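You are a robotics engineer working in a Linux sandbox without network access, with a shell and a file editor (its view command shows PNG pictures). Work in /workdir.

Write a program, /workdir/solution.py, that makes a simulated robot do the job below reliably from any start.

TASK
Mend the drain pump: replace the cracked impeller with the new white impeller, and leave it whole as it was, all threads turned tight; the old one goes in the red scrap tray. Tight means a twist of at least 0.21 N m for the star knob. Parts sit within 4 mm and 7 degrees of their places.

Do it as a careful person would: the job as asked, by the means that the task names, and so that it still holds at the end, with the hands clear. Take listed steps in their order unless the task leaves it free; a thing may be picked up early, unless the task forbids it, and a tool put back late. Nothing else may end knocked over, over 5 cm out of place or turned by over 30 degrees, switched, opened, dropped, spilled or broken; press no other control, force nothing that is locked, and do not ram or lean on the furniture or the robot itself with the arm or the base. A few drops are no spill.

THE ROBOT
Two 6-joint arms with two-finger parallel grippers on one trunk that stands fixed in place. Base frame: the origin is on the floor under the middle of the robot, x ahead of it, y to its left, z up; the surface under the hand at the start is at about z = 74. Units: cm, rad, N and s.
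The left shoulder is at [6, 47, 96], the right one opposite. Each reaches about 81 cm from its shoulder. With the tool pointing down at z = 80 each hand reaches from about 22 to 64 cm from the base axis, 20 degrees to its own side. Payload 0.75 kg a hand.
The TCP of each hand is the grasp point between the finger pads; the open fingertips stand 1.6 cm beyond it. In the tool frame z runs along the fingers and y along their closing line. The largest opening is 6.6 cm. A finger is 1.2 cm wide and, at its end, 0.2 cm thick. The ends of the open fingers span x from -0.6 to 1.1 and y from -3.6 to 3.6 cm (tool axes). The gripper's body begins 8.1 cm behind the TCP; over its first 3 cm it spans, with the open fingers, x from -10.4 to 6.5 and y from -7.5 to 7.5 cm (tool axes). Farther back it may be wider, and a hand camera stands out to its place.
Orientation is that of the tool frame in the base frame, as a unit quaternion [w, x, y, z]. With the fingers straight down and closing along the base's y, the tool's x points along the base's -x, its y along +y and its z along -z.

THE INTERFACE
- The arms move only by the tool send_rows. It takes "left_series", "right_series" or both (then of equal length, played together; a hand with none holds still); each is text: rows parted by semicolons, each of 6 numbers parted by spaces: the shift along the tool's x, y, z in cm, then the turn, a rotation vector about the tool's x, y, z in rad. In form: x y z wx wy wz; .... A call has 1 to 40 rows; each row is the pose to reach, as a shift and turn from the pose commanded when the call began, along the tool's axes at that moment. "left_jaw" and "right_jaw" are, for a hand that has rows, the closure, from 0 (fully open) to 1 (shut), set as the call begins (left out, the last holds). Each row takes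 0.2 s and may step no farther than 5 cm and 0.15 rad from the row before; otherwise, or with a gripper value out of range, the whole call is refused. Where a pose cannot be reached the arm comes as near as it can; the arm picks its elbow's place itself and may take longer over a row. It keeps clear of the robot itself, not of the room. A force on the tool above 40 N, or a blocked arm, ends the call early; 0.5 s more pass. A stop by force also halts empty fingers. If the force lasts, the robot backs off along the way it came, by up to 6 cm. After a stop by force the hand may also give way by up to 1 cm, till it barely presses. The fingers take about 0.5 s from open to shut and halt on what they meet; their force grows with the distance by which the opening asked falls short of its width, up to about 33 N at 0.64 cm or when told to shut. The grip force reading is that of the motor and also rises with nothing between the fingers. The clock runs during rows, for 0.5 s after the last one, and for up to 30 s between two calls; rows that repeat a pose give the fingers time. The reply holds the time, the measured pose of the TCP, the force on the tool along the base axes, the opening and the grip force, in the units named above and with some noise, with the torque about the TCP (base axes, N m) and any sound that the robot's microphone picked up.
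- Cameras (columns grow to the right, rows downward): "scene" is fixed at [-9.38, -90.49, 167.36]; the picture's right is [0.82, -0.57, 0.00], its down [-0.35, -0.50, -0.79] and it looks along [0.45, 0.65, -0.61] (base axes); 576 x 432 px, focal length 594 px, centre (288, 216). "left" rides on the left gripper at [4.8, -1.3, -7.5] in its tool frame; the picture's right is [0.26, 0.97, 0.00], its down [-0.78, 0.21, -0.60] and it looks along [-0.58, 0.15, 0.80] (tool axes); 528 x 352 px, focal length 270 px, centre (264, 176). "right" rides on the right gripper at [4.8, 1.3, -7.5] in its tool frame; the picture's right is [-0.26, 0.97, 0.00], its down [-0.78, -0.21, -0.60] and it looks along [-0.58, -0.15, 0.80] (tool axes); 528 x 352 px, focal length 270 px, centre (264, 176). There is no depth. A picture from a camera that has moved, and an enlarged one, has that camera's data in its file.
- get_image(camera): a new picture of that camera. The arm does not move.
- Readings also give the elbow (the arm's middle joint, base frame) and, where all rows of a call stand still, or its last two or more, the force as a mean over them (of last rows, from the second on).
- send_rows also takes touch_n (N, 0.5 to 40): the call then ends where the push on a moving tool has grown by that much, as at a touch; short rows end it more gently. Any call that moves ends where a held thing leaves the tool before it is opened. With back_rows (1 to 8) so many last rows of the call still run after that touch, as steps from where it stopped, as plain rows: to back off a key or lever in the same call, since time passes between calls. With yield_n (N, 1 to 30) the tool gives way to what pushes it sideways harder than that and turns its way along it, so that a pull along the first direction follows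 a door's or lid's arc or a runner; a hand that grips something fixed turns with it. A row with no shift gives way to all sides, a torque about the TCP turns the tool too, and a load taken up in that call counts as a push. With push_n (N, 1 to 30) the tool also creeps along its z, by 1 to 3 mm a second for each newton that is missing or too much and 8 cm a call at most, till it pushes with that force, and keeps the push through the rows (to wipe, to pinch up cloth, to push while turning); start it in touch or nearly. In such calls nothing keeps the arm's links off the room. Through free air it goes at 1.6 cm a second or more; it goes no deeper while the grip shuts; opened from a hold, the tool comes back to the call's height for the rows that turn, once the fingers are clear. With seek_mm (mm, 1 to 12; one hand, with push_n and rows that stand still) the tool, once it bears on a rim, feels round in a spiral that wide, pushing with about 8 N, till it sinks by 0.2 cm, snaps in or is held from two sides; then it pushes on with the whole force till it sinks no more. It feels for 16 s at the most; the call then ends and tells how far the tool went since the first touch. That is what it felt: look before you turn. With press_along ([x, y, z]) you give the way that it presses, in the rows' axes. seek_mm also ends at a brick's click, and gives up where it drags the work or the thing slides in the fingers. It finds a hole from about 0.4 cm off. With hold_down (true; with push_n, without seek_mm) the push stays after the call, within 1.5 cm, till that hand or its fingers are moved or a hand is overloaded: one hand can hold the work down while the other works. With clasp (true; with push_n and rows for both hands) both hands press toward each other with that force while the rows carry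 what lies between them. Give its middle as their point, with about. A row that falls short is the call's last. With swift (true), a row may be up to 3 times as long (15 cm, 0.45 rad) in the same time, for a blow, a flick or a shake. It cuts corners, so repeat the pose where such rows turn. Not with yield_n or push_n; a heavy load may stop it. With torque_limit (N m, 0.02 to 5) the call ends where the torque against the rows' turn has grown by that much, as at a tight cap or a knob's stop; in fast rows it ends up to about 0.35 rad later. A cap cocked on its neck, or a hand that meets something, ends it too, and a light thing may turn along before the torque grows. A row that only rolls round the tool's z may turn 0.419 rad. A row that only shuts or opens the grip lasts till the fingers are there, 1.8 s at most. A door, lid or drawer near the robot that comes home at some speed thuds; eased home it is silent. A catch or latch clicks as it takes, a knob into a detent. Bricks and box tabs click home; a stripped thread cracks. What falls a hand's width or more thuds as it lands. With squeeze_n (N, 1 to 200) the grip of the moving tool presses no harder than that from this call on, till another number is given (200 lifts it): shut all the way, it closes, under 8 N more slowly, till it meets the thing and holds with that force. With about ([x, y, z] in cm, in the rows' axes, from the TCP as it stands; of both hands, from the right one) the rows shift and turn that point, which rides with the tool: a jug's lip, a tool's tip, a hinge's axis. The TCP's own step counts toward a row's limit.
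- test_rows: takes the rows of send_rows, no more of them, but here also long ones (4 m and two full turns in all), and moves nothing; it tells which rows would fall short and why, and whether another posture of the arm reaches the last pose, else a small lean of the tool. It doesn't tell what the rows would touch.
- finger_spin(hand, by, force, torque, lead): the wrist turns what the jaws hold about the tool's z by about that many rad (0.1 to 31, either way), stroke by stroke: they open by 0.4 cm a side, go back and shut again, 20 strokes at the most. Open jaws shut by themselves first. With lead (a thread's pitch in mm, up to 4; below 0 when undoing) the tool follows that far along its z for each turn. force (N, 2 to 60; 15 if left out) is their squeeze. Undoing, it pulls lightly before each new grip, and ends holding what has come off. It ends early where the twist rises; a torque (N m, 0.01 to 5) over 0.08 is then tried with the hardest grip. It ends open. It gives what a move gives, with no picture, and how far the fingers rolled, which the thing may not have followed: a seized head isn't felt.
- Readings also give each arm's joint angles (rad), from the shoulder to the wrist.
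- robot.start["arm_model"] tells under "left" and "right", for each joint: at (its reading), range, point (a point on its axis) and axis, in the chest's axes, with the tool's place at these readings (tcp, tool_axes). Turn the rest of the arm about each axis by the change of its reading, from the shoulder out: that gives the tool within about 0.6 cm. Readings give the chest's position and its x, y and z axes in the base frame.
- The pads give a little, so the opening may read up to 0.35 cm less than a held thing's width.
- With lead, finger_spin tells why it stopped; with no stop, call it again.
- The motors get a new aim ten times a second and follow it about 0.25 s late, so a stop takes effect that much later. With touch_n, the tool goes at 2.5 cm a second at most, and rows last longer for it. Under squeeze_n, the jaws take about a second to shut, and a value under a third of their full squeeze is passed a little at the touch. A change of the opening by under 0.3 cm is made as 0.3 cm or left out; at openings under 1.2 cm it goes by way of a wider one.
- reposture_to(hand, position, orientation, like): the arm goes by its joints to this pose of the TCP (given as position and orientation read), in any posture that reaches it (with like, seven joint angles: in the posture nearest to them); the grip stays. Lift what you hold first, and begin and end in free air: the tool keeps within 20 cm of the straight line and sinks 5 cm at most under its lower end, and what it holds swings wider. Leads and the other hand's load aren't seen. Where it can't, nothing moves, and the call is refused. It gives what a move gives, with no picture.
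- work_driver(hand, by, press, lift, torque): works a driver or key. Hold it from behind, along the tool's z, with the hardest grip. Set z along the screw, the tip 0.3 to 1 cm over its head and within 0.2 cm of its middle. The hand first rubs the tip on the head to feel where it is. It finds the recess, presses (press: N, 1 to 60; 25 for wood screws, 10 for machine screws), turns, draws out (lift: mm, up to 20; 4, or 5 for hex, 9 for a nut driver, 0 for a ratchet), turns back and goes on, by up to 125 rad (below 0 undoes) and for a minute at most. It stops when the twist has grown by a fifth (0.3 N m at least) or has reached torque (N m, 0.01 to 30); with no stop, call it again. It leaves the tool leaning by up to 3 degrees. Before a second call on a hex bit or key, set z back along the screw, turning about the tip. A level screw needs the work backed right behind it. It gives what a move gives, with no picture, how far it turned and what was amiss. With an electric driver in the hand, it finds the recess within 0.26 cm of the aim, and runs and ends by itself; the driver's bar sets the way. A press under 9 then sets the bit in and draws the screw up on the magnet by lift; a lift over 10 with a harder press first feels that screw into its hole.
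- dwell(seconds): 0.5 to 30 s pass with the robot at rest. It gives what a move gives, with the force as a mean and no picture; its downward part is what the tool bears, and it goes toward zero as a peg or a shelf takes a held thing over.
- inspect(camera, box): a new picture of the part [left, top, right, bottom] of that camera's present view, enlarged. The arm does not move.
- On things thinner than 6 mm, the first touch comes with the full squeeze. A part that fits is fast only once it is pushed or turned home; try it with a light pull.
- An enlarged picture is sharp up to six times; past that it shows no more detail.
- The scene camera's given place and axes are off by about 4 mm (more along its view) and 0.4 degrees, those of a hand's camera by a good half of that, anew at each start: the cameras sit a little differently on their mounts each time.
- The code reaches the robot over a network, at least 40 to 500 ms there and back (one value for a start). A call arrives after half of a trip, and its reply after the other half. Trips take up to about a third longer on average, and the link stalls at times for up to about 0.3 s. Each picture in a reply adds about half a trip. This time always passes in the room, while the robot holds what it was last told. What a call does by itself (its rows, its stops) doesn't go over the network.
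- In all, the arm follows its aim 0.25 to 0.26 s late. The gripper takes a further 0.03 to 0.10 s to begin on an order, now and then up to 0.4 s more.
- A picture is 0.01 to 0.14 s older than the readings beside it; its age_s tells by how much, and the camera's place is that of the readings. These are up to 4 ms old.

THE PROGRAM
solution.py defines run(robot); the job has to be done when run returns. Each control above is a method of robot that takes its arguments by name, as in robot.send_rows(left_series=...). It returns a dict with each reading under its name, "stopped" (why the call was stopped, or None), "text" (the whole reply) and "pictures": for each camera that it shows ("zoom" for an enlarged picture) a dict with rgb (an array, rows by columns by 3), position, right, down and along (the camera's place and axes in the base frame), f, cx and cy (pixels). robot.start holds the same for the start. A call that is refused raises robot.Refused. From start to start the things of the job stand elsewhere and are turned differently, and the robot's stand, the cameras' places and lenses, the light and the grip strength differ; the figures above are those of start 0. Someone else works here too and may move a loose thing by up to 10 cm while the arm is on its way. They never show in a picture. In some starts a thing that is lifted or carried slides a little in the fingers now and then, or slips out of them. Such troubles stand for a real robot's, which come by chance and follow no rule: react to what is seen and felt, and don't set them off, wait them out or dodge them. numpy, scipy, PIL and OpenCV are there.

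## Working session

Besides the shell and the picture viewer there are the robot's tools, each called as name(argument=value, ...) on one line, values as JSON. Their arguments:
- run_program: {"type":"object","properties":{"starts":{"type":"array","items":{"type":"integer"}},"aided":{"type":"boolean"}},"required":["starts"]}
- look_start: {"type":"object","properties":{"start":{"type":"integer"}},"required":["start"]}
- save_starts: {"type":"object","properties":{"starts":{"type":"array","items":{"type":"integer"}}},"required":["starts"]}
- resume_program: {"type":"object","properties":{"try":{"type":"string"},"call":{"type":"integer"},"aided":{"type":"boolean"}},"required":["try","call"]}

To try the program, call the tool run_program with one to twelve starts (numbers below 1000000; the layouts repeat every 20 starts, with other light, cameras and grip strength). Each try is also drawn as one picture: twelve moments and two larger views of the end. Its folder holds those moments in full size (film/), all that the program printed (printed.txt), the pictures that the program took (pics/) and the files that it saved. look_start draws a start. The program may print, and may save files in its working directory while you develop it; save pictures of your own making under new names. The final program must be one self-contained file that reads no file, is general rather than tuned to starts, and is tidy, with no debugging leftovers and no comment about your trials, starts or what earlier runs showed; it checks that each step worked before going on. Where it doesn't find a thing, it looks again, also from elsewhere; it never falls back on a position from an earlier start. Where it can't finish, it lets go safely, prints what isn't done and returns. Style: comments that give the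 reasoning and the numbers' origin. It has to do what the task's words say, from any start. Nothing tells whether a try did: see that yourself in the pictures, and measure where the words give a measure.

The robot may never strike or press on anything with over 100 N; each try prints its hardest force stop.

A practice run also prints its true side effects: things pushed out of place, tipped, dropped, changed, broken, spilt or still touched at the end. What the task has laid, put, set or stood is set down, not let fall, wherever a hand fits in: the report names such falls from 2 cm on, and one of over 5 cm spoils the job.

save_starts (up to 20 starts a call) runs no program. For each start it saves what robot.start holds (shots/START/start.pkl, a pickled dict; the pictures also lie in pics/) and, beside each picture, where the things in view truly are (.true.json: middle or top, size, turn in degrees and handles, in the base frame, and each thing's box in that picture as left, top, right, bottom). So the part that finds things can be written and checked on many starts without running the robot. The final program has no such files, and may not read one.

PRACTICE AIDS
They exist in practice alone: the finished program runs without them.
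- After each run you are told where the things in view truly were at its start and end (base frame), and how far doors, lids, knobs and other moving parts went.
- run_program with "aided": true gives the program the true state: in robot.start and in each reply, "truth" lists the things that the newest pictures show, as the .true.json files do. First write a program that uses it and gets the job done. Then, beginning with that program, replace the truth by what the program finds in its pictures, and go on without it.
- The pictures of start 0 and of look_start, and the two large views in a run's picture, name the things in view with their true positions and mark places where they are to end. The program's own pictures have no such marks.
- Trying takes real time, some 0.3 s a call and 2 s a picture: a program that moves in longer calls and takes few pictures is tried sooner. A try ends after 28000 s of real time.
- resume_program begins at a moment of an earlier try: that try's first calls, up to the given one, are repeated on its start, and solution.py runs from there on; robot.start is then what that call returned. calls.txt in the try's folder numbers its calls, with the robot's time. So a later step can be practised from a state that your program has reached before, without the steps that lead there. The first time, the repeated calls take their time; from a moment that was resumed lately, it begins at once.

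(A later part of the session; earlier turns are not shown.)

```bash
cd /workdir; sed -n 440,665p runs/066_start62/log.txt | cut -c1-200
```

```text
      mounted first knob True 0.78/172 [-0.06 -0.02 -0.01] y97.6 t0.4
   #544 settled [ 0.59  0.54 -0.54] mm
   #546 r roll 0.03 False t 1394.7 [ 33.65 -21.13  85.11] gap 4.18 F [ 0.5  1.3 -0.7] M [-0.04, 0.06, 0.07] q6 -2.520
   #547 r roll 0.03 False t 1396.2 [ 33.7  -21.19  85.11] gap 4.18 F [ 0.3 -0.6 -0.9] M [0.05, 0.02, 0.02] q6 -2.480
   #548 r roll 0.03 False t 1397.6 [ 33.63 -21.11  85.11] gap 4.18 F [ 0.7  0.3 -0.4] M [0.01, 0.02, 0.09] q6 -2.464
   #549 r roll 0.03 False t 1399.1 [ 33.7  -21.19  85.11] gap 4.18 F [-0.2 -1.5 -1.2] M [0.06, -0.02, 0.01] q6 -2.424
   #550 r shut t 1401.3 [ 33.7  -21.19  85.11] gap 3.06 F [1.4 0.3 0.4] M [-0.06, 0.12, 0.03] q6 -2.424
   #551 r push [ -0.  -0. -10.] goal [ 33.7  -21.19  85.11] t 1403.3 [ 33.64 -21.24  85.07] gap 3.06 F [ 1.3  0.3 11. ] M [-0.1, 0.07, -0.02] q6 -2.424
   #552 r roll 0.03 False t 1404.7 [ 33.68 -21.25  85.07] gap 3.06 F [ 0.3 -0.7 11.7] M [0.21, 0.2, 0.32] q6 -2.407
   #553 r roll 0.03 False t 1406.1 [ 33.68 -21.25  85.07] gap 3.06 F [ 0.9 -0.7 11.1] M [0.25, 0.19, 0.35] q6 -2.372
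   #554 r roll 0.03 False t 1407.5 [ 33.7  -21.27  85.07] gap 3.06 F [ 0.8  0.2 11.7] M [0.21, 0.12, 0.4] q6 -2.344
   #555 r roll 0.03 False t 1408.9 [ 33.65 -21.22  85.07] gap 3.06 F [ 0.6 -0.4 10.1] M [-0.1, -0.03, 0.45] q6 -2.325
>>>> The first knob is tight at 0.38 N m.
   #558 r obs pump True 0.67/713 [ 34.1  -15.5   74.01] y-4.3 t0.1
      mounted first knob True 0.81/164 [-0.05 -0.   -0.02] y92.0 t0.4
      truth motor [34.4, -15.5, 77.5] y-94.0 t0 | housing [33.0, -15.3, 82.6] y-94.0 t0 | impeller [34.4, -15.5, 80.6] y-94.0 t0 | knob [30.7, -55.4, 76.5] y21.0 t0 | knob [34.0, -21.2, 82.5] y20.0 t0
CKPT 11 559
=== STEP 11 screwing on the second knob attempt 0 cpu 38
   #563 spot second knob [ 30.32 -55.39  74.01] [(0.93, 63), (0.91, 63), (0.91, 62), (0.9, 62), (0.9, 61), (0.87, 63)] [ 30.34 -55.75  73.81] y87.2 t0.7
   #565 spot second knob [ 30.31 -55.72  73.4 ] [(0.88, 91), (0.88, 90), (0.86, 89), (0.85, 90), (0.51, 82)] [ 30.45 -55.65  73.59] y28.6 t0.4
   #565 r obs second knob True 0.86/90 [ 30.48 -55.67  73.49] y28.3 t0.5
      truth knob [30.7, -55.4, 76.5] y21.0 t0 | knob [34.0, -21.2, 82.5] y20.0 t0
   #568 r obs second knob True 0.68/99 [ 30.36 -55.58  73.63] y28.5 t0.6
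   #571 settled [ 0.42 -1.09  0.67] mm
   #572 r obs second knob True 0.82/141 [ 30.4  -55.52  73.71] y28.3 t1.0
   #575 settled [1.19 0.35 0.17] mm
   #576 r shut t 1457.0 [ 30.56 -55.61  78.88] gap 3.1 F [-0.1  0.2  0.1] M [0.05, 0.05, -0.01] q6 -0.283
   #577 hold second knob True 0.79/154 [-0.22  0.05 -4.94] y28.9 t1.9
   !!#578 send_rows {} stopped in row 8 (right hand): the held thing left the tool; the commanded pose is now the measured one
>>>> Setback in screwing on the second knob : the second knob slipped out of the fingers
     at screw_on:1688 > lower_onto_pump:1605 > travel:1175 > move:847 > send:809
CKPT 11_1 579
      truth motor [34.4, -15.5, 77.5] y-94.0 t0 | housing [33.0, -15.3, 82.6] y-94.0 t0 | impeller [34.4, -15.5, 80.6] y-94.0 t0 | knob [30.6, -53.6, 75.3] y38.0 t79 | knob [34.0, -21.2, 82.5] y20.0 t
=== STEP 11 screwing on the second knob attempt 1 cpu 39
   #586 r obs pump True 0.83/215 [ 34.08 -15.48  74.01] y-4.2 t0.1
--- recovered ['white impeller', 'lint guard', 'housing', 'first knob']
   #588 spot second knob [ 30.2  -55.5   74.01] [(0.63, 76), (0.6, 78), (0.6, 75), (0.55, 77), (0.52, 71), (0.43, 75)] [ 31.07 -56.19  75.03] y-170.6 t80.4
   #590 spot second knob [ 29.24 -52.92  73.74] [(0.55, 100), (0.5, 99), (0.47, 97), (0.42, 103), (0.49, 75), (0.42, 99)] None
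   #592 spot second knob [ 30.   -50.    74.01] [(0.88, 72), (0.75, 69), (0.62, 73), (0.57, 73), (0.56, 68), (0.55, 70)] [ 31.97 -55.84  74.61] y-179.2 t80.7
   #594 spot second knob [ 29.85 -52.75  73.28] [(0.57, 99), (0.5, 101), (0.5, 101), (0.5, 81), (0.45, 88), (0.4, 96)] None
   #596 spot second knob [ 50.   -50.    74.01] [(0.43, 88), (0.37, 90), (0.36, 85), (0.37, 79), (0.38, 70), (0.39, 64)] None
   #598 spot second knob [ 30.   -32.    74.01] [(0.54, 61), (0.47, 63), (0.49, 44), (0.4, 55), (0.39, 51), (0.36, 56)] None
   #600 spot second knob [ 50.   -32.    74.01] [(0.4, 79), (0.45, 60), (0.35, 77), (0.4, 58), (0.33, 82), (0.37, 61)] None
   #602 spot second knob [ 30.   -14.    74.01] [(0.56, 78), (0.56, 76), (0.54, 76), (0.5, 86), (0.57, 61), (0.46, 85)] None
   #602 spot second knob [ 34.08 -15.49  79.91] [(0.61, 76), (0.58, 81), (0.59, 77), (0.56, 85), (0.54, 84), (0.55, 80)] None
   #604 spot second knob [ 50.   -14.    74.01] [(0.59, 64), (0.6, 62), (0.66, 51), (0.56, 54), (0.37, 87), (0.55, 36)] [35.38 -9.27 75.02] y11.2 t87.6
   #606 spot second knob [39.12 -9.88 73.27] [] None
   #608 spot second knob [30.    4.   74.01] [(0.49, 78), (0.46, 83), (0.52, 61), (0.52, 62), (0.51, 62), (0.5, 63)] None
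   #610 spot second knob [50.    4.   74.01] [(0.51, 61), (0.47, 69), (0.49, 61), (0.46, 64), (0.45, 67), (0.38, 83)] None
   #612 spot second knob [ 30.2  -55.5   74.01] [(0.85, 62), (0.83, 63), (0.75, 66), (0.69, 67), (0.5, 75), (0.46, 76)] [ 31.86 -55.92  74.87] y-178.1 t84.1
   #614 spot second knob [ 29.95 -52.66  73.3 ] [(0.57, 103), (0.55, 98), (0.51, 100), (0.48, 101), (0.48, 102), (0.44, 105)] None
   #616 spot second knob [ 30.   -50.    74.01] [(0.7, 72), (0.68, 72), (0.62, 75), (0.57, 77), (0.5, 78), (0.44, 79)] [ 31.17 -56.23  74.97] y152.4 t82.6
   #618 spot second knob [ 29.32 -52.95  73.62] [(0.6, 93), (0.48, 98), (0.48, 94), (0.43, 101), (0.45, 80), (0.44, 81)] [ 31.36 -56.16  74.5 ] y-164.9 t80.5
   #618 r obs second knob True 0.66/95 [ 31.42 -56.15  74.32] y-166.6 t79.0
      truth knob [30.6, -53.6, 75.3] y38.0 t79 | knob [34.0, -21.2, 82.5] y20.0 t0
   !!#619 test_rows {} every row is in reach
   !!#620 test_rows {} every row is in reach
   #623 spot second knob [ 29.69 -52.85  73.06] [(0.51, 134), (0.5, 135), (0.4, 156), (0.39, 159), (0.4, 135), (0.48, 75)] None
   !!#624 test_rows {} every row is in reach
   !!#625 test_rows {} every row is in reach
   #627 r obs second knob True 0.58/149 [ 31.25 -56.02  74.43] y-167.0 t78.5
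   #629 settled [-0.3   0.36 -0.35] mm
   #630 r obs second knob True 0.55/188 [ 31.3  -55.97  74.54] y-167.4 t78.4
   #632 settled [ 0.79 -0.02 -0.03] mm
   #633 r shut t 1609.3 [ 28.96 -51.44  76.05] gap 2.94 F [ 0.  -1.   0.8] M [-0.01, 0.0, 0.01] q6 -0.234
   #634 hold second knob True 0.74/207 [-3.87 -0.17 -3.48] y66.9 t50.4
   !!#635 test_rows {} right hand would fall short: row 3, 4, 5, 6, 7, 8, 9, 10, 11, 12, 13, 14, 15, 16, 17, 18 (row 3: the arm would meet the robot's body; short by 0.8 cm and 0.035 rad; another post
   !!#636 test_rows {} every row is in reach
   !!#637 test_rows {} every row is in reach
   #642 hold second knob True 0.86/192 [-3.86 -0.28 -3.5 ] y61.7 t50.0
   !!#644 send_rows {} right hand out of reach, approached as far as the arm can: row 3 (row 3: the arm would meet the robot's body; short by 0.0 cm and 0.175 rad)
   #645 r push [-0. -0. -2.] goal [ 30.23 -55.24  79.12] t 1641.2 [ 30.32 -55.21  79.54] gap 2.93 F [-1.3  0.1  0.5] M [-0.05, 0.01, 0.02] q6 -0.592
>>>> Setback in screwing on the second knob : something is under the second knob
     at screw_on:1687 > fetch:1281 > set_down:1322
CKPT 11_2 645
      truth motor [34.4, -15.5, 77.5] y-94.0 t0 | housing [33.0, -15.3, 82.6] y-94.0 t0 | impeller [34.4, -15.5, 80.6] y-94.0 t0 | knob [32.7, -56.9, 79.6] y44.0 t95 | knob [34.0, -21.2, 82.5] y20.0 t
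=== STEP 11 screwing on the second knob attempt 2 cpu 71
   !!#650 send_rows {} heard: thud, thud|stopped in row 29 (right hand): the held thing left the tool; the commanded pose is now the measured one
>>>> Setback in screwing on the second knob : the second knob slipped out of the fingers
     at recover:1757 > layby:1156 > bare_place:1143 > travel:1178 > move:847 > send:809
CKPT 11_3 651
      truth motor [34.4, -15.5, 77.5] y-94.0 t0 | housing [33.0, -15.3, 82.6] y-94.0 t0 | impeller [34.4, -15.5, 80.6] y-94.0 t0 | knob [26.9, -53.5, 75.3] y60.0 t81 | knob [34.0, -21.2, 82.5] y20.0 t
=== STEP 11 screwing on the second knob attempt 3 cpu 71
   #657 r obs pump True 0.81/226 [ 34.08 -15.49  74.01] y-4.2 t0.1
--- recovered ['white impeller', 'lint guard', 'housing', 'first knob']
   #659 spot second knob [ 20.19 -53.07  74.01] [(0.93, 65), (0.92, 67), (0.92, 67), (0.91, 65), (0.9, 62), (0.58, 67)] [ 24.75 -51.74  74.89] y-10.1 t82.4
   #661 spot second knob [ 27.57 -54.23  73.57] [(0.92, 102), (0.92, 100), (0.91, 100), (0.51, 103), (0.37, 98), (0.38, 92)] [ 24.83 -51.91  74.62] y-7.6 t80.3
   #661 r obs second knob True 0.92/106 [ 24.83 -51.91  74.64] y-8.9 t80.2
      truth knob [26.9, -53.5, 75.3] y60.0 t81 | knob [34.0, -21.2, 82.5] y20.0 t0
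   !!#662 test_rows {} every row is in reach
   !!#663 test_rows {} every row is in reach
   #666 spot second knob [ 27.65 -54.37  73.37] [(0.88, 102), (0.87, 102), (0.85, 102), (0.78, 89), (0.42, 175), (0.37, 152)] [ 24.52 -51.75  74.74] y-9.3 t81.4
   #666 r obs second knob True 0.86/102 [ 24.66 -51.78  74.78] y-10.6 t81.0
   #669 bare second knob [ 34.57 -55.49  74.01]
   !!#670 test_rows {} every row is in reach
   !!#671 test_rows {} every row is in reach
   #674 r obs second knob True 0.91/102 [ 24.66 -51.77  74.78] y-10.7 t81.0
   #677 settled [-0.58  0.27 -0.87] mm
   #678 r obs second knob True 0.84/111 [ 24.66 -51.77  74.79] y-10.8 t81.1
   #679 settled [ 0.08 -0.14 -0.73] mm
   #680 r shut t 1734.1 [ 28.29 -54.96  76.27] gap 3.1 F [-1.2  0.2 -0.1] M [0.01, 0.01, -0.01] q6 -2.991
   #681 hold second knob True 0.86/93 [ 2.26 -0.07 -4.43] y-149.6 t35.0
   !!#682 test_rows {} every row is in reach
   !!#683 test_rows {} every row is in reach
   !!#685 send_rows {} heard: thud, thud|stopped in row 17 (right hand): the held thing left the tool; the commanded pose is now the measured one
   !!#686 reposture_to {'hand': 'right', 'position': [32.98782463067903, -55.006890384631305, 90.50626709563167], 'orientation': [-0.25413749921172113, -0.560184911770778, 0.7734730574648176, 0.152795
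>>>> Setback in screwing on the second knob : the second knob slipped out of the fingers
     at screw_on:1687 > fetch:1281 > set_down:1315 > travel:1177 > move:847 > send:809
CKPT 11_4 686
      truth motor [34.4, -15.5, 77.5] y-94.0 t0 | housing [33.0, -15.3, 82.6] y-94.0 t0 | impeller [34.4, -15.5, 80.6] y-94.0 t0 | knob [49.3, -72.7, 1.3] y-137.0 t80 | knob [34.0, -21.2, 82.5] y20.0 
=== STEP 11 screwing on the second knob attempt 4 cpu 76
   #692 r obs pump True 0.83/220 [ 34.07 -15.49  74.01] y-4.2 t0.1
--- recovered ['white impeller', 'lint guard', 'housing', 'first knob']
   #694 spot second knob [ 30.47 -52.89  74.01] [(0.24, 88), (0.22, 81), (0.21, 85), (0.32, 37), (0.31, 38), (0.19, 97)] None
   #696 spot second knob [ 30.   -50.    74.01] [(0.29, 86), (0.26, 107), (0.27, 88), (0.25, 103), (0.26, 87), (0.23, 103)] None
   #698 spot second knob [ 50.   -50.    74.01] [(0.5, 54), (0.45, 65), (0.45, 56), (0.4, 66), (0.34, 91), (0.38, 65)] None
   #700 spot second knob [ 30.   -32.    74.01] [(0.55, 50), (0.55, 50), (0.58, 43), (0.53, 50), (0.43, 57), (0.42, 58)] None
   #702 spot second knob [ 50.   -32.    74.01] [(0.47, 80), (0.46, 79), (0.34, 83), (0.34, 80), (0.39, 56), (0.32, 74)] None
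   #704 spot second knob [ 30.   -14.    74.01] [(0.63, 86), (0.58, 81), (0.55, 63), (0.51, 71), (0.47, 80), (0.47, 75)] None
   #704 spot second knob [ 34.08 -15.49  79.91] [(0.61, 77), (0.59, 79), (0.57, 77), (0.51, 88), (0.52, 83), (0.66, 52)] None
   #706 spot second knob [ 50.   -14.    74.01] [(0.58, 58), (0.58, 58), (0.47, 63), (0.46, 65), (0.37, 89), (0.76, 20)] None
   #708 spot second knob [30.    4.   74.01] [(0.47, 85), (0.47, 83), (0.52, 59), (0.49, 65), (0.51, 56), (0.46, 65)] None
   #710 spot second knob [50.    4.   74.01] [(0.52, 63), (0.43, 81), (0.48, 63), (0.4, 78), (0.43, 67), (0.43, 65)] None
   #712 spot second knob [ 30.47 -52.89  74.01] [(0.4, 48), (0.35, 51), (0.19, 75), (0.21, 55), (0.17, 58)] None
   #714 spot second knob [ 30.   -50.    74.01] [(0.37, 48), (0.35, 51), (0.28, 58), (0.27, 60), (0.27, 52), (0.25, 56)] None
   #716 spot second knob [ 50.   -50.    74.01] [(0.42, 61), (0.38, 61), (0.38, 62), (0.36, 69), (0.38, 59), (0.35, 70)] None
   #718 spot second knob [ 30.   -32.    74.01] [(0.45, 57), (0.4, 55), (0.36, 62), (0.4, 50), (0.38, 54), (0.36, 60)] None
   #720 spot second knob [ 50.   -32.    74.01] [(0.36, 86), (0.35, 84), (0.34, 84), (0.4, 57), (0.48, 35), (0.31, 85)] None
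   #722 spot second knob [ 30.   -14.    74.01] [(0.61, 51), (0.62, 44), (0.42, 81), (0.55, 45), (0.4, 85), (0.62, 35)] [ 36.37 -24.52  75.38] y117.5 t80.5
   #722 spot second knob [ 34.08 -15.49  79.91] [(0.51, 92), (0.51, 93), (0.51, 89), (0.71, 45), (0.5, 90), (0.48, 97)] None
   #724 spot second knob [ 36.53 -20.78  74.11] [(0.52, 87), (0.51, 86), (0.45, 107), (0.56, 56), (0.46, 75), (0.45, 76)] None
   #726 spot second knob [ 50.   -14.    74.01] [(0.54, 58), (0.55, 49), (0.51, 53), (0.34, 97), (0.37, 76), (0.32, 100)] None
   #728 spot second knob [30.    4.   74.01] [(0.23, 69), (0.25, 57), (0.22, 74), (0.21, 56), (0.18, 71), (0.19, 57)] None
   #730 spot second knob [50.    4.   74.01] [(0.53, 66), (0.46, 64), (0.42, 69), (0.4, 70), (0.36, 71), (0.38, 64)] None
>>>> Setback in screwing on the second knob : the second knob is nowhere to be seen
     at screw_on:1687 > fetch:1268 > find:1042
CKPT 11_5 730
      truth motor [34.4, -15.5, 77.5] y-94.0 t0 | housing [33.0, -15.3, 82.6] y-94.0 t0 | impeller [34.4, -15.5, 80.6] y-94.0 t0 | knob [49.3, -73.1, 1.2] y-106.0 t80 | knob [34.0, -21.2, 82.5] y20.0 
=== STEP 11 screwing on the second knob attempt 5 cpu 119
   #736 r obs pump True 0.83/222 [ 34.07 -15.49  74.01] y-4.2 t0.1
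--- recovered ['white impeller', 'lint guard', 'housing', 'first knob']
   #738 spot second knob [ 30.47 -52.89  74.01] [(0.31, 78), (0.3, 78), (0.25, 85), (0.23, 87), (0.21, 96), (0.22, 87)] None
   #740 spot second knob [ 30.   -50.    74.01] [(0.28, 103), (0.26, 94), (0.23, 104), (0.24, 88), (0.27, 72), (0.24, 86)] None
   #742 spot second knob [ 50.   -50.    74.01] [(0.4, 69), (0.38, 73), (0.35, 85), (0.36, 65), (0.33, 76), (0.31, 87)] None
   #744 spot second knob [ 30.   -32.    74.01] [(0.47, 55), (0.4, 61), (0.41, 57), (0.41, 48), (0.33, 67), (0.32, 64)] None
   #746 spot second knob [ 50.   -32.    74.01] [(0.45, 76), (0.44, 76), (0.38, 73), (0.34, 79), (0.38, 62), (0.32, 84)] None
   #748 spot second knob [ 30.   -14.    74.01] [(0.59, 78), (0.57, 78), (0.54, 76), (0.57, 61), (0.5, 69), (0.51, 64)] None
   #748 spot second knob [ 34.08 -15.49  79.91] [(0.6, 74), (0.56, 79), (0.6, 68), (0.54, 84), (0.55, 77), (0.55, 76)] None
   #750 spot second knob [ 50.   -14.    74.01] [(0.53, 51), (0.73, 27), (0.39, 88), (0.49, 54), (0.48, 55), (0.47, 56)] None
   #752 spot second knob [30.    4.   74.01] [(0.5, 83), (0.49, 81), (0.51, 65), (0.55, 53), (0.51, 61), (0.53, 55)] None
   #754 spot second knob [50.    4.   74.01] [(0.52, 64), (0.52, 59), (0.49, 63), (0.47, 70), (0.41, 72), (0.41, 70)] None
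   #756 spot second knob [ 30.47 -52.89  74.01] [(0.41, 49), (0.32, 50), (0.26, 61), (0.26, 57), (0.19, 77), (0.23, 51)] None
   #758 spot second knob [ 30.   -50.    74.01] [(0.34, 55), (0.33, 55), (0.28, 58), (0.26, 51), (0.25, 54), (0.22, 64)] None
   #760 spot second knob [ 50.   -50.    74.01] [(0.41, 70), (0.37, 69), (0.38, 59), (0.38, 58), (0.31, 63), (0.3, 66)] None
   #762 spot second knob [ 30.   -32.    74.01] [(0.55, 50), (0.43, 61), (0.45, 54), (0.49, 40), (0.44, 50), (0.38, 63)] None
   #764 spot second knob [ 50.   -32.    74.01] [(0.34, 82), (0.33, 79), (0.44, 41), (0.29, 93), (0.32, 75), (0.28, 89)] None
   #766 spot second knob [ 30.   -14.    74.01] [(0.57, 57), (0.57, 58), (0.56, 53), (0.44, 79), (0.44, 77), (0.45, 57)] None
   #766 spot second knob [ 34.08 -15.49  79.91] [(0.57, 90), (0.5, 107), (0.71, 53), (0.55, 89), (0.48, 112), (0.69, 54)] None
   #768 spot second knob [ 50.   -14.    74.01] [(0.57, 49), (0.52, 51), (0.34, 102), (0.32, 101), (0.42, 55), (0.35, 78)] None
   #770 spot second knob [30.    4.   74.01] [(0.26, 71), (0.23, 79), (0.21, 77), (0.2, 71), (0.19, 74), (0.19, 76)] None
   #772 spot second knob [50.    4.   74.01] [(0.43, 64), (0.43, 64), (0.42, 62), (0.42, 63), (0.37, 70), (0.39, 63)] None
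>>>> Setback in screwing on the second knob : the second knob is nowhere to be seen
     at screw_on:1687 > fetch:1268 > find:1042
CKPT 11_6 772
      truth motor [34.4, -15.5, 77.5] y-94.0 t0 | housing [33.0, -15.3, 82.6] y-94.0 t0 | impeller [34.4, -15.5, 80.6] y-94.0 t0 | knob [49.3, -73.1, 1.2] y-106.0 t80 | knob [34.0, -21.2, 82.5] y20.0 
=== STEP 11 screwing on the second knob attempt 6 cpu 162
   #778 r obs pump True 0.83/228 [ 34.07 -15.49  74.01] y-4.2 t0.1
--- recovered ['white impeller', 'lint guard', 'housing', 'first knob']
   #780 spot second knob [ 30.47 -52.89  74.01] [(0.36, 88), (0.33, 81), (0.24, 99), (0.25, 84), (0.23, 86), (0.22, 87)] None
   #782 spot second knob [ 30.   -50.    74.01] [(0.3, 81), (0.36, 54), (0.24, 109), (0.28, 77), (0.31, 57), (0.32, 54)] None
   #784 spot second knob [ 50.   -50.    74.01] [(0.37, 91), (0.36, 94), (0.42, 69), (0.41, 67), (0.32, 91), (0.32, 89)] None
   #786 spot second knob [ 30.   -32.    74.01] [(0.54, 58), (0.54, 58), (0.53, 57), (0.57, 44), (0.48, 58), (0.47, 57)] None
   #788 spot second knob [ 50.   -32.    74.01] [(0.45, 78), (0.43, 75), (0.4, 75), (0.4, 73), (0.32, 83), (0.37, 55)] None
   #790 spot second knob [ 30.   -14.    74.01] [(0.58, 78), (0.55, 83), (0.57, 77), (0.54, 87), (0.52, 88), (0.51, 77)] None
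   #790 spot second knob [ 34.08 -15.49  79.91] [(0.61, 79), (0.57, 84), (0.58, 77), (0.55, 84), (0.57, 74), (0.53, 84)] None
   #792 spot second knob [ 50.   -14.    74.01] [(0.69, 52), (0.58, 63), (0.68, 44), (0.68, 42), (0.49, 62), (0.47, 63)] [35.26 -9.45 75.01] y13.1 t88.4
   #795 spot second knob [39.02 -9.92 73.2 ] [] None
   #798 spot second knob [30.    4.   74.01] [(0.51, 82), (0.51, 81), (0.54, 72), (0.55, 64), (0.54, 65), (0.51, 70)] None
   #800 spot second knob [50.    4.   74.01] [(0.49, 61), (0.41, 80), (0.39, 78), (0.42, 64), (0.37, 75), (0.4, 65)] None
   #802 spot second knob [ 30.47 -52.89  74.01] [(0.33, 52), (0.29, 57), (0.29, 52), (0.26, 50), (0.26, 51), (0.26, 49)] None
   #804 spot second knob [ 30.   -50.    74.01] [(0.35, 48), (0.33, 52), (0.31, 49), (0.29, 57), (0.3, 48), (0.28, 53)] None
   #806 spot second knob [ 50.   -50.    74.01] [(0.37, 71), (0.37, 69), (0.38, 60), (0.38, 60), (0.37, 60), (0.32, 68)] None
   #808 spot second knob [ 30.   -32.    74.01] [(0.45, 64), (0.48, 53), (0.43, 61), (0.44, 55), (0.43, 52), (0.36, 63)] None
   #810 spot second knob [ 50.   -32.    74.01] [(0.37, 81), (0.34, 86), (0.36, 73), (0.34, 78), (0.72, 16), (0.29, 92)] None
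   #812 spot second knob [ 30.   -14.    74.01] [(0.55, 55), (0.53, 57), (0.43, 76), (0.47, 55), (0.61, 33), (0.53, 42)] None
   #812 spot second knob [ 34.08 -15.49  79.91] [(0.63, 68), (0.62, 68), (0.54, 90), (0.53, 88), (0.52, 88), (0.5, 95)] None
   #814 spot second knob [ 50.   -14.    74.01] [(0.57, 52), (0.55, 49), (0.38, 102), (0.36, 100), (0.33, 97), (0.46, 43)] None
   #816 spot second knob [30.    4.   74.01] [(0.29, 57), (0.45, 24), (0.27, 57), (0.48, 14), (0.37, 21), (0.19, 76)] None
   #818 spot second knob [50.    4.   74.01] [(0.59, 64), (0.57, 66), (0.53, 71), (0.53, 70), (0.49, 68), (0.46, 66)] [53.45 11.54 74.28] y76.0 t6.4
   #821 spot second knob [53.42 11.97 73.78] [(0.41, 120), (0.42, 115), (0.41, 113), (0.44, 97), (0.41, 111), (0.4, 112)] None
>>>> Setback in screwing on the second knob : the second knob is nowhere to be seen
     at screw_on:1687 > fetch:1268 > find:1042
CKPT 11_7 821
      truth motor [34.4, -15.5, 77.5] y-94.0 t0 | housing [33.0, -15.3, 82.6] y-94.0 t0 | impeller [34.4, -15.5, 80.6] y-94.0 t0 | knob [49.3, -73.1, 1.2] y-106.0 t80 | knob [34.0, -21.2, 82.5] y20.0 
=== STEP 11 screwing on the second knob attempt 7 cpu 205
   #828 r obs pump True 0.82/223 [ 34.07 -15.49  74.01] y-4.2 t0.1
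--- recovered ['white impeller', 'lint guard', 'housing', 'first knob']
   #830 spot second knob [ 30.47 -52.89  74.01] [(0.25, 98), (0.26, 83), (0.24, 90), (0.23, 97), (0.2, 100), (0.22, 78)] None
   #832 spot second knob [ 30.   -50.    74.01] [(0.24, 109), (0.26, 88), (0.34, 51), (0.22, 111), (0.25, 85), (0.25, 81)] None
   #834 spot second knob [ 50.   -50.    74.01] [(0.47, 56), (0.46, 52), (0.35, 92), (0.32, 90), (0.4, 56), (0.37, 64)] None
   #836 spot second knob [ 30.   -32.    74.01] [(0.51, 59), (0.47, 60), (0.46, 51), (0.42, 55), (0.41, 59), (0.4, 58)] None
   #838 spot second knob [ 50.   -32.    74.01] [(0.44, 73), (0.42, 80), (0.42, 77), (0.41, 79), (0.35, 84), (0.37, 76)] None
   #840 spot second knob [ 30.   -14.    74.01] [(0.61, 79), (0.59, 81), (0.56, 75), (0.56, 67), (0.48, 79), (0.46, 83)] None
   #840 spot second knob [ 34.08 -15.49  79.91] [(0.57, 80), (0.6, 68), (0.55, 81), (0.56, 77), (0.52, 82), (0.5, 86)] None
   #842 spot second knob [ 50.   -14.    74.01] [(0.59, 63), (0.56, 68), (0.65, 45), (0.49, 66), (0.69, 31), (0.45, 64)] [35.38 -9.47 75.05] y12.0 t87.5
   #844 spot second knob [ 39.12 -10.05  73.3 ] [] None
   #846 spot second knob [30.    4.   74.01] [(0.52, 82), (0.52, 81), (0.52, 71), (0.52, 65), (0.47, 78), (0.5, 66)] None
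   #848 spot second knob [50.    4.   74.01] [(0.53, 64), (0.49, 66), (0.49, 60), (0.48, 62), (0.44, 70), (0.42, 77)] None
   #850 spot second knob [ 30.47 -52.89  74.01] [(0.28, 53), (0.27, 51), (0.26, 52), (0.24, 59), (0.25, 50), (0.22, 54)] None
   #852 spot second knob [ 30.   -50.    74.01] [(0.28, 65), (0.3, 57), (0.3, 56), (0.29, 54), (0.23, 71), (0.27, 45)] None
   #854 spot second knob [ 50.   -50.    74.01] [(0.41, 59), (0.39, 61), (0.4, 58), (0.37, 67), (0.39, 59), (0.37, 62)] None
   #856 spot second knob [ 30.   -32.    74.01] [(0.47, 59), (0.41, 57), (0.41, 56), (0.46, 42), (0.36, 65), (0.38, 50)] None
   #858 spot second knob [ 50.   -32.    74.01] [(0.36, 86), (0.34, 81), (0.34, 71), (0.32, 76), (0.3, 86), (0.28, 94)] None
   #860 spot second knob [ 30.   -14.    74.01] [(0.46, 80), (0.58, 50), (0.44, 78), (0.5, 54), (0.61, 36), (0.58, 38)] None
   #860 spot second knob [ 34.08 -15.49  79.91] [(0.51, 94), (0.51, 95), (0.51, 92), (0.47, 106), (0.49, 95), (0.49, 93)] None
   #862 spot second knob [ 50.   -14.    74.01] [(0.6, 53), (0.56, 48), (0.35, 101), (0.35, 99), (0.38, 78), (0.35, 76)] None
   #864 spot second knob [30.    4.   74.01] [(0.26, 70), (0.26, 72), (0.38, 29), (0.29, 48), (0.35, 30), (0.35, 27)] None
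   #866 spot second knob [50.    4.   74.01] [(0.53, 61), (0.52, 63), (0.52, 59), (0.49, 60), (0.47, 59), (0.39, 68)] None
>>>> Setback in screwing on the second knob : the second knob is nowhere to be seen
     at screw_on:1687 > fetch:1268 > find:1042
CKPT 11_8 866
      truth motor [34.4, -15.5, 77.5] y-94.0 t0 | housing [33.0, -15.3, 82.6] y-94.0 t0 | impeller [34.4, -15.5, 80.6] y-94.0 t0 | knob [49.3, -73.1, 1.2] y-106.0 t80 | knob [34.0, -21.2, 82.5] y20.0 
>>>> GIVING UP
```

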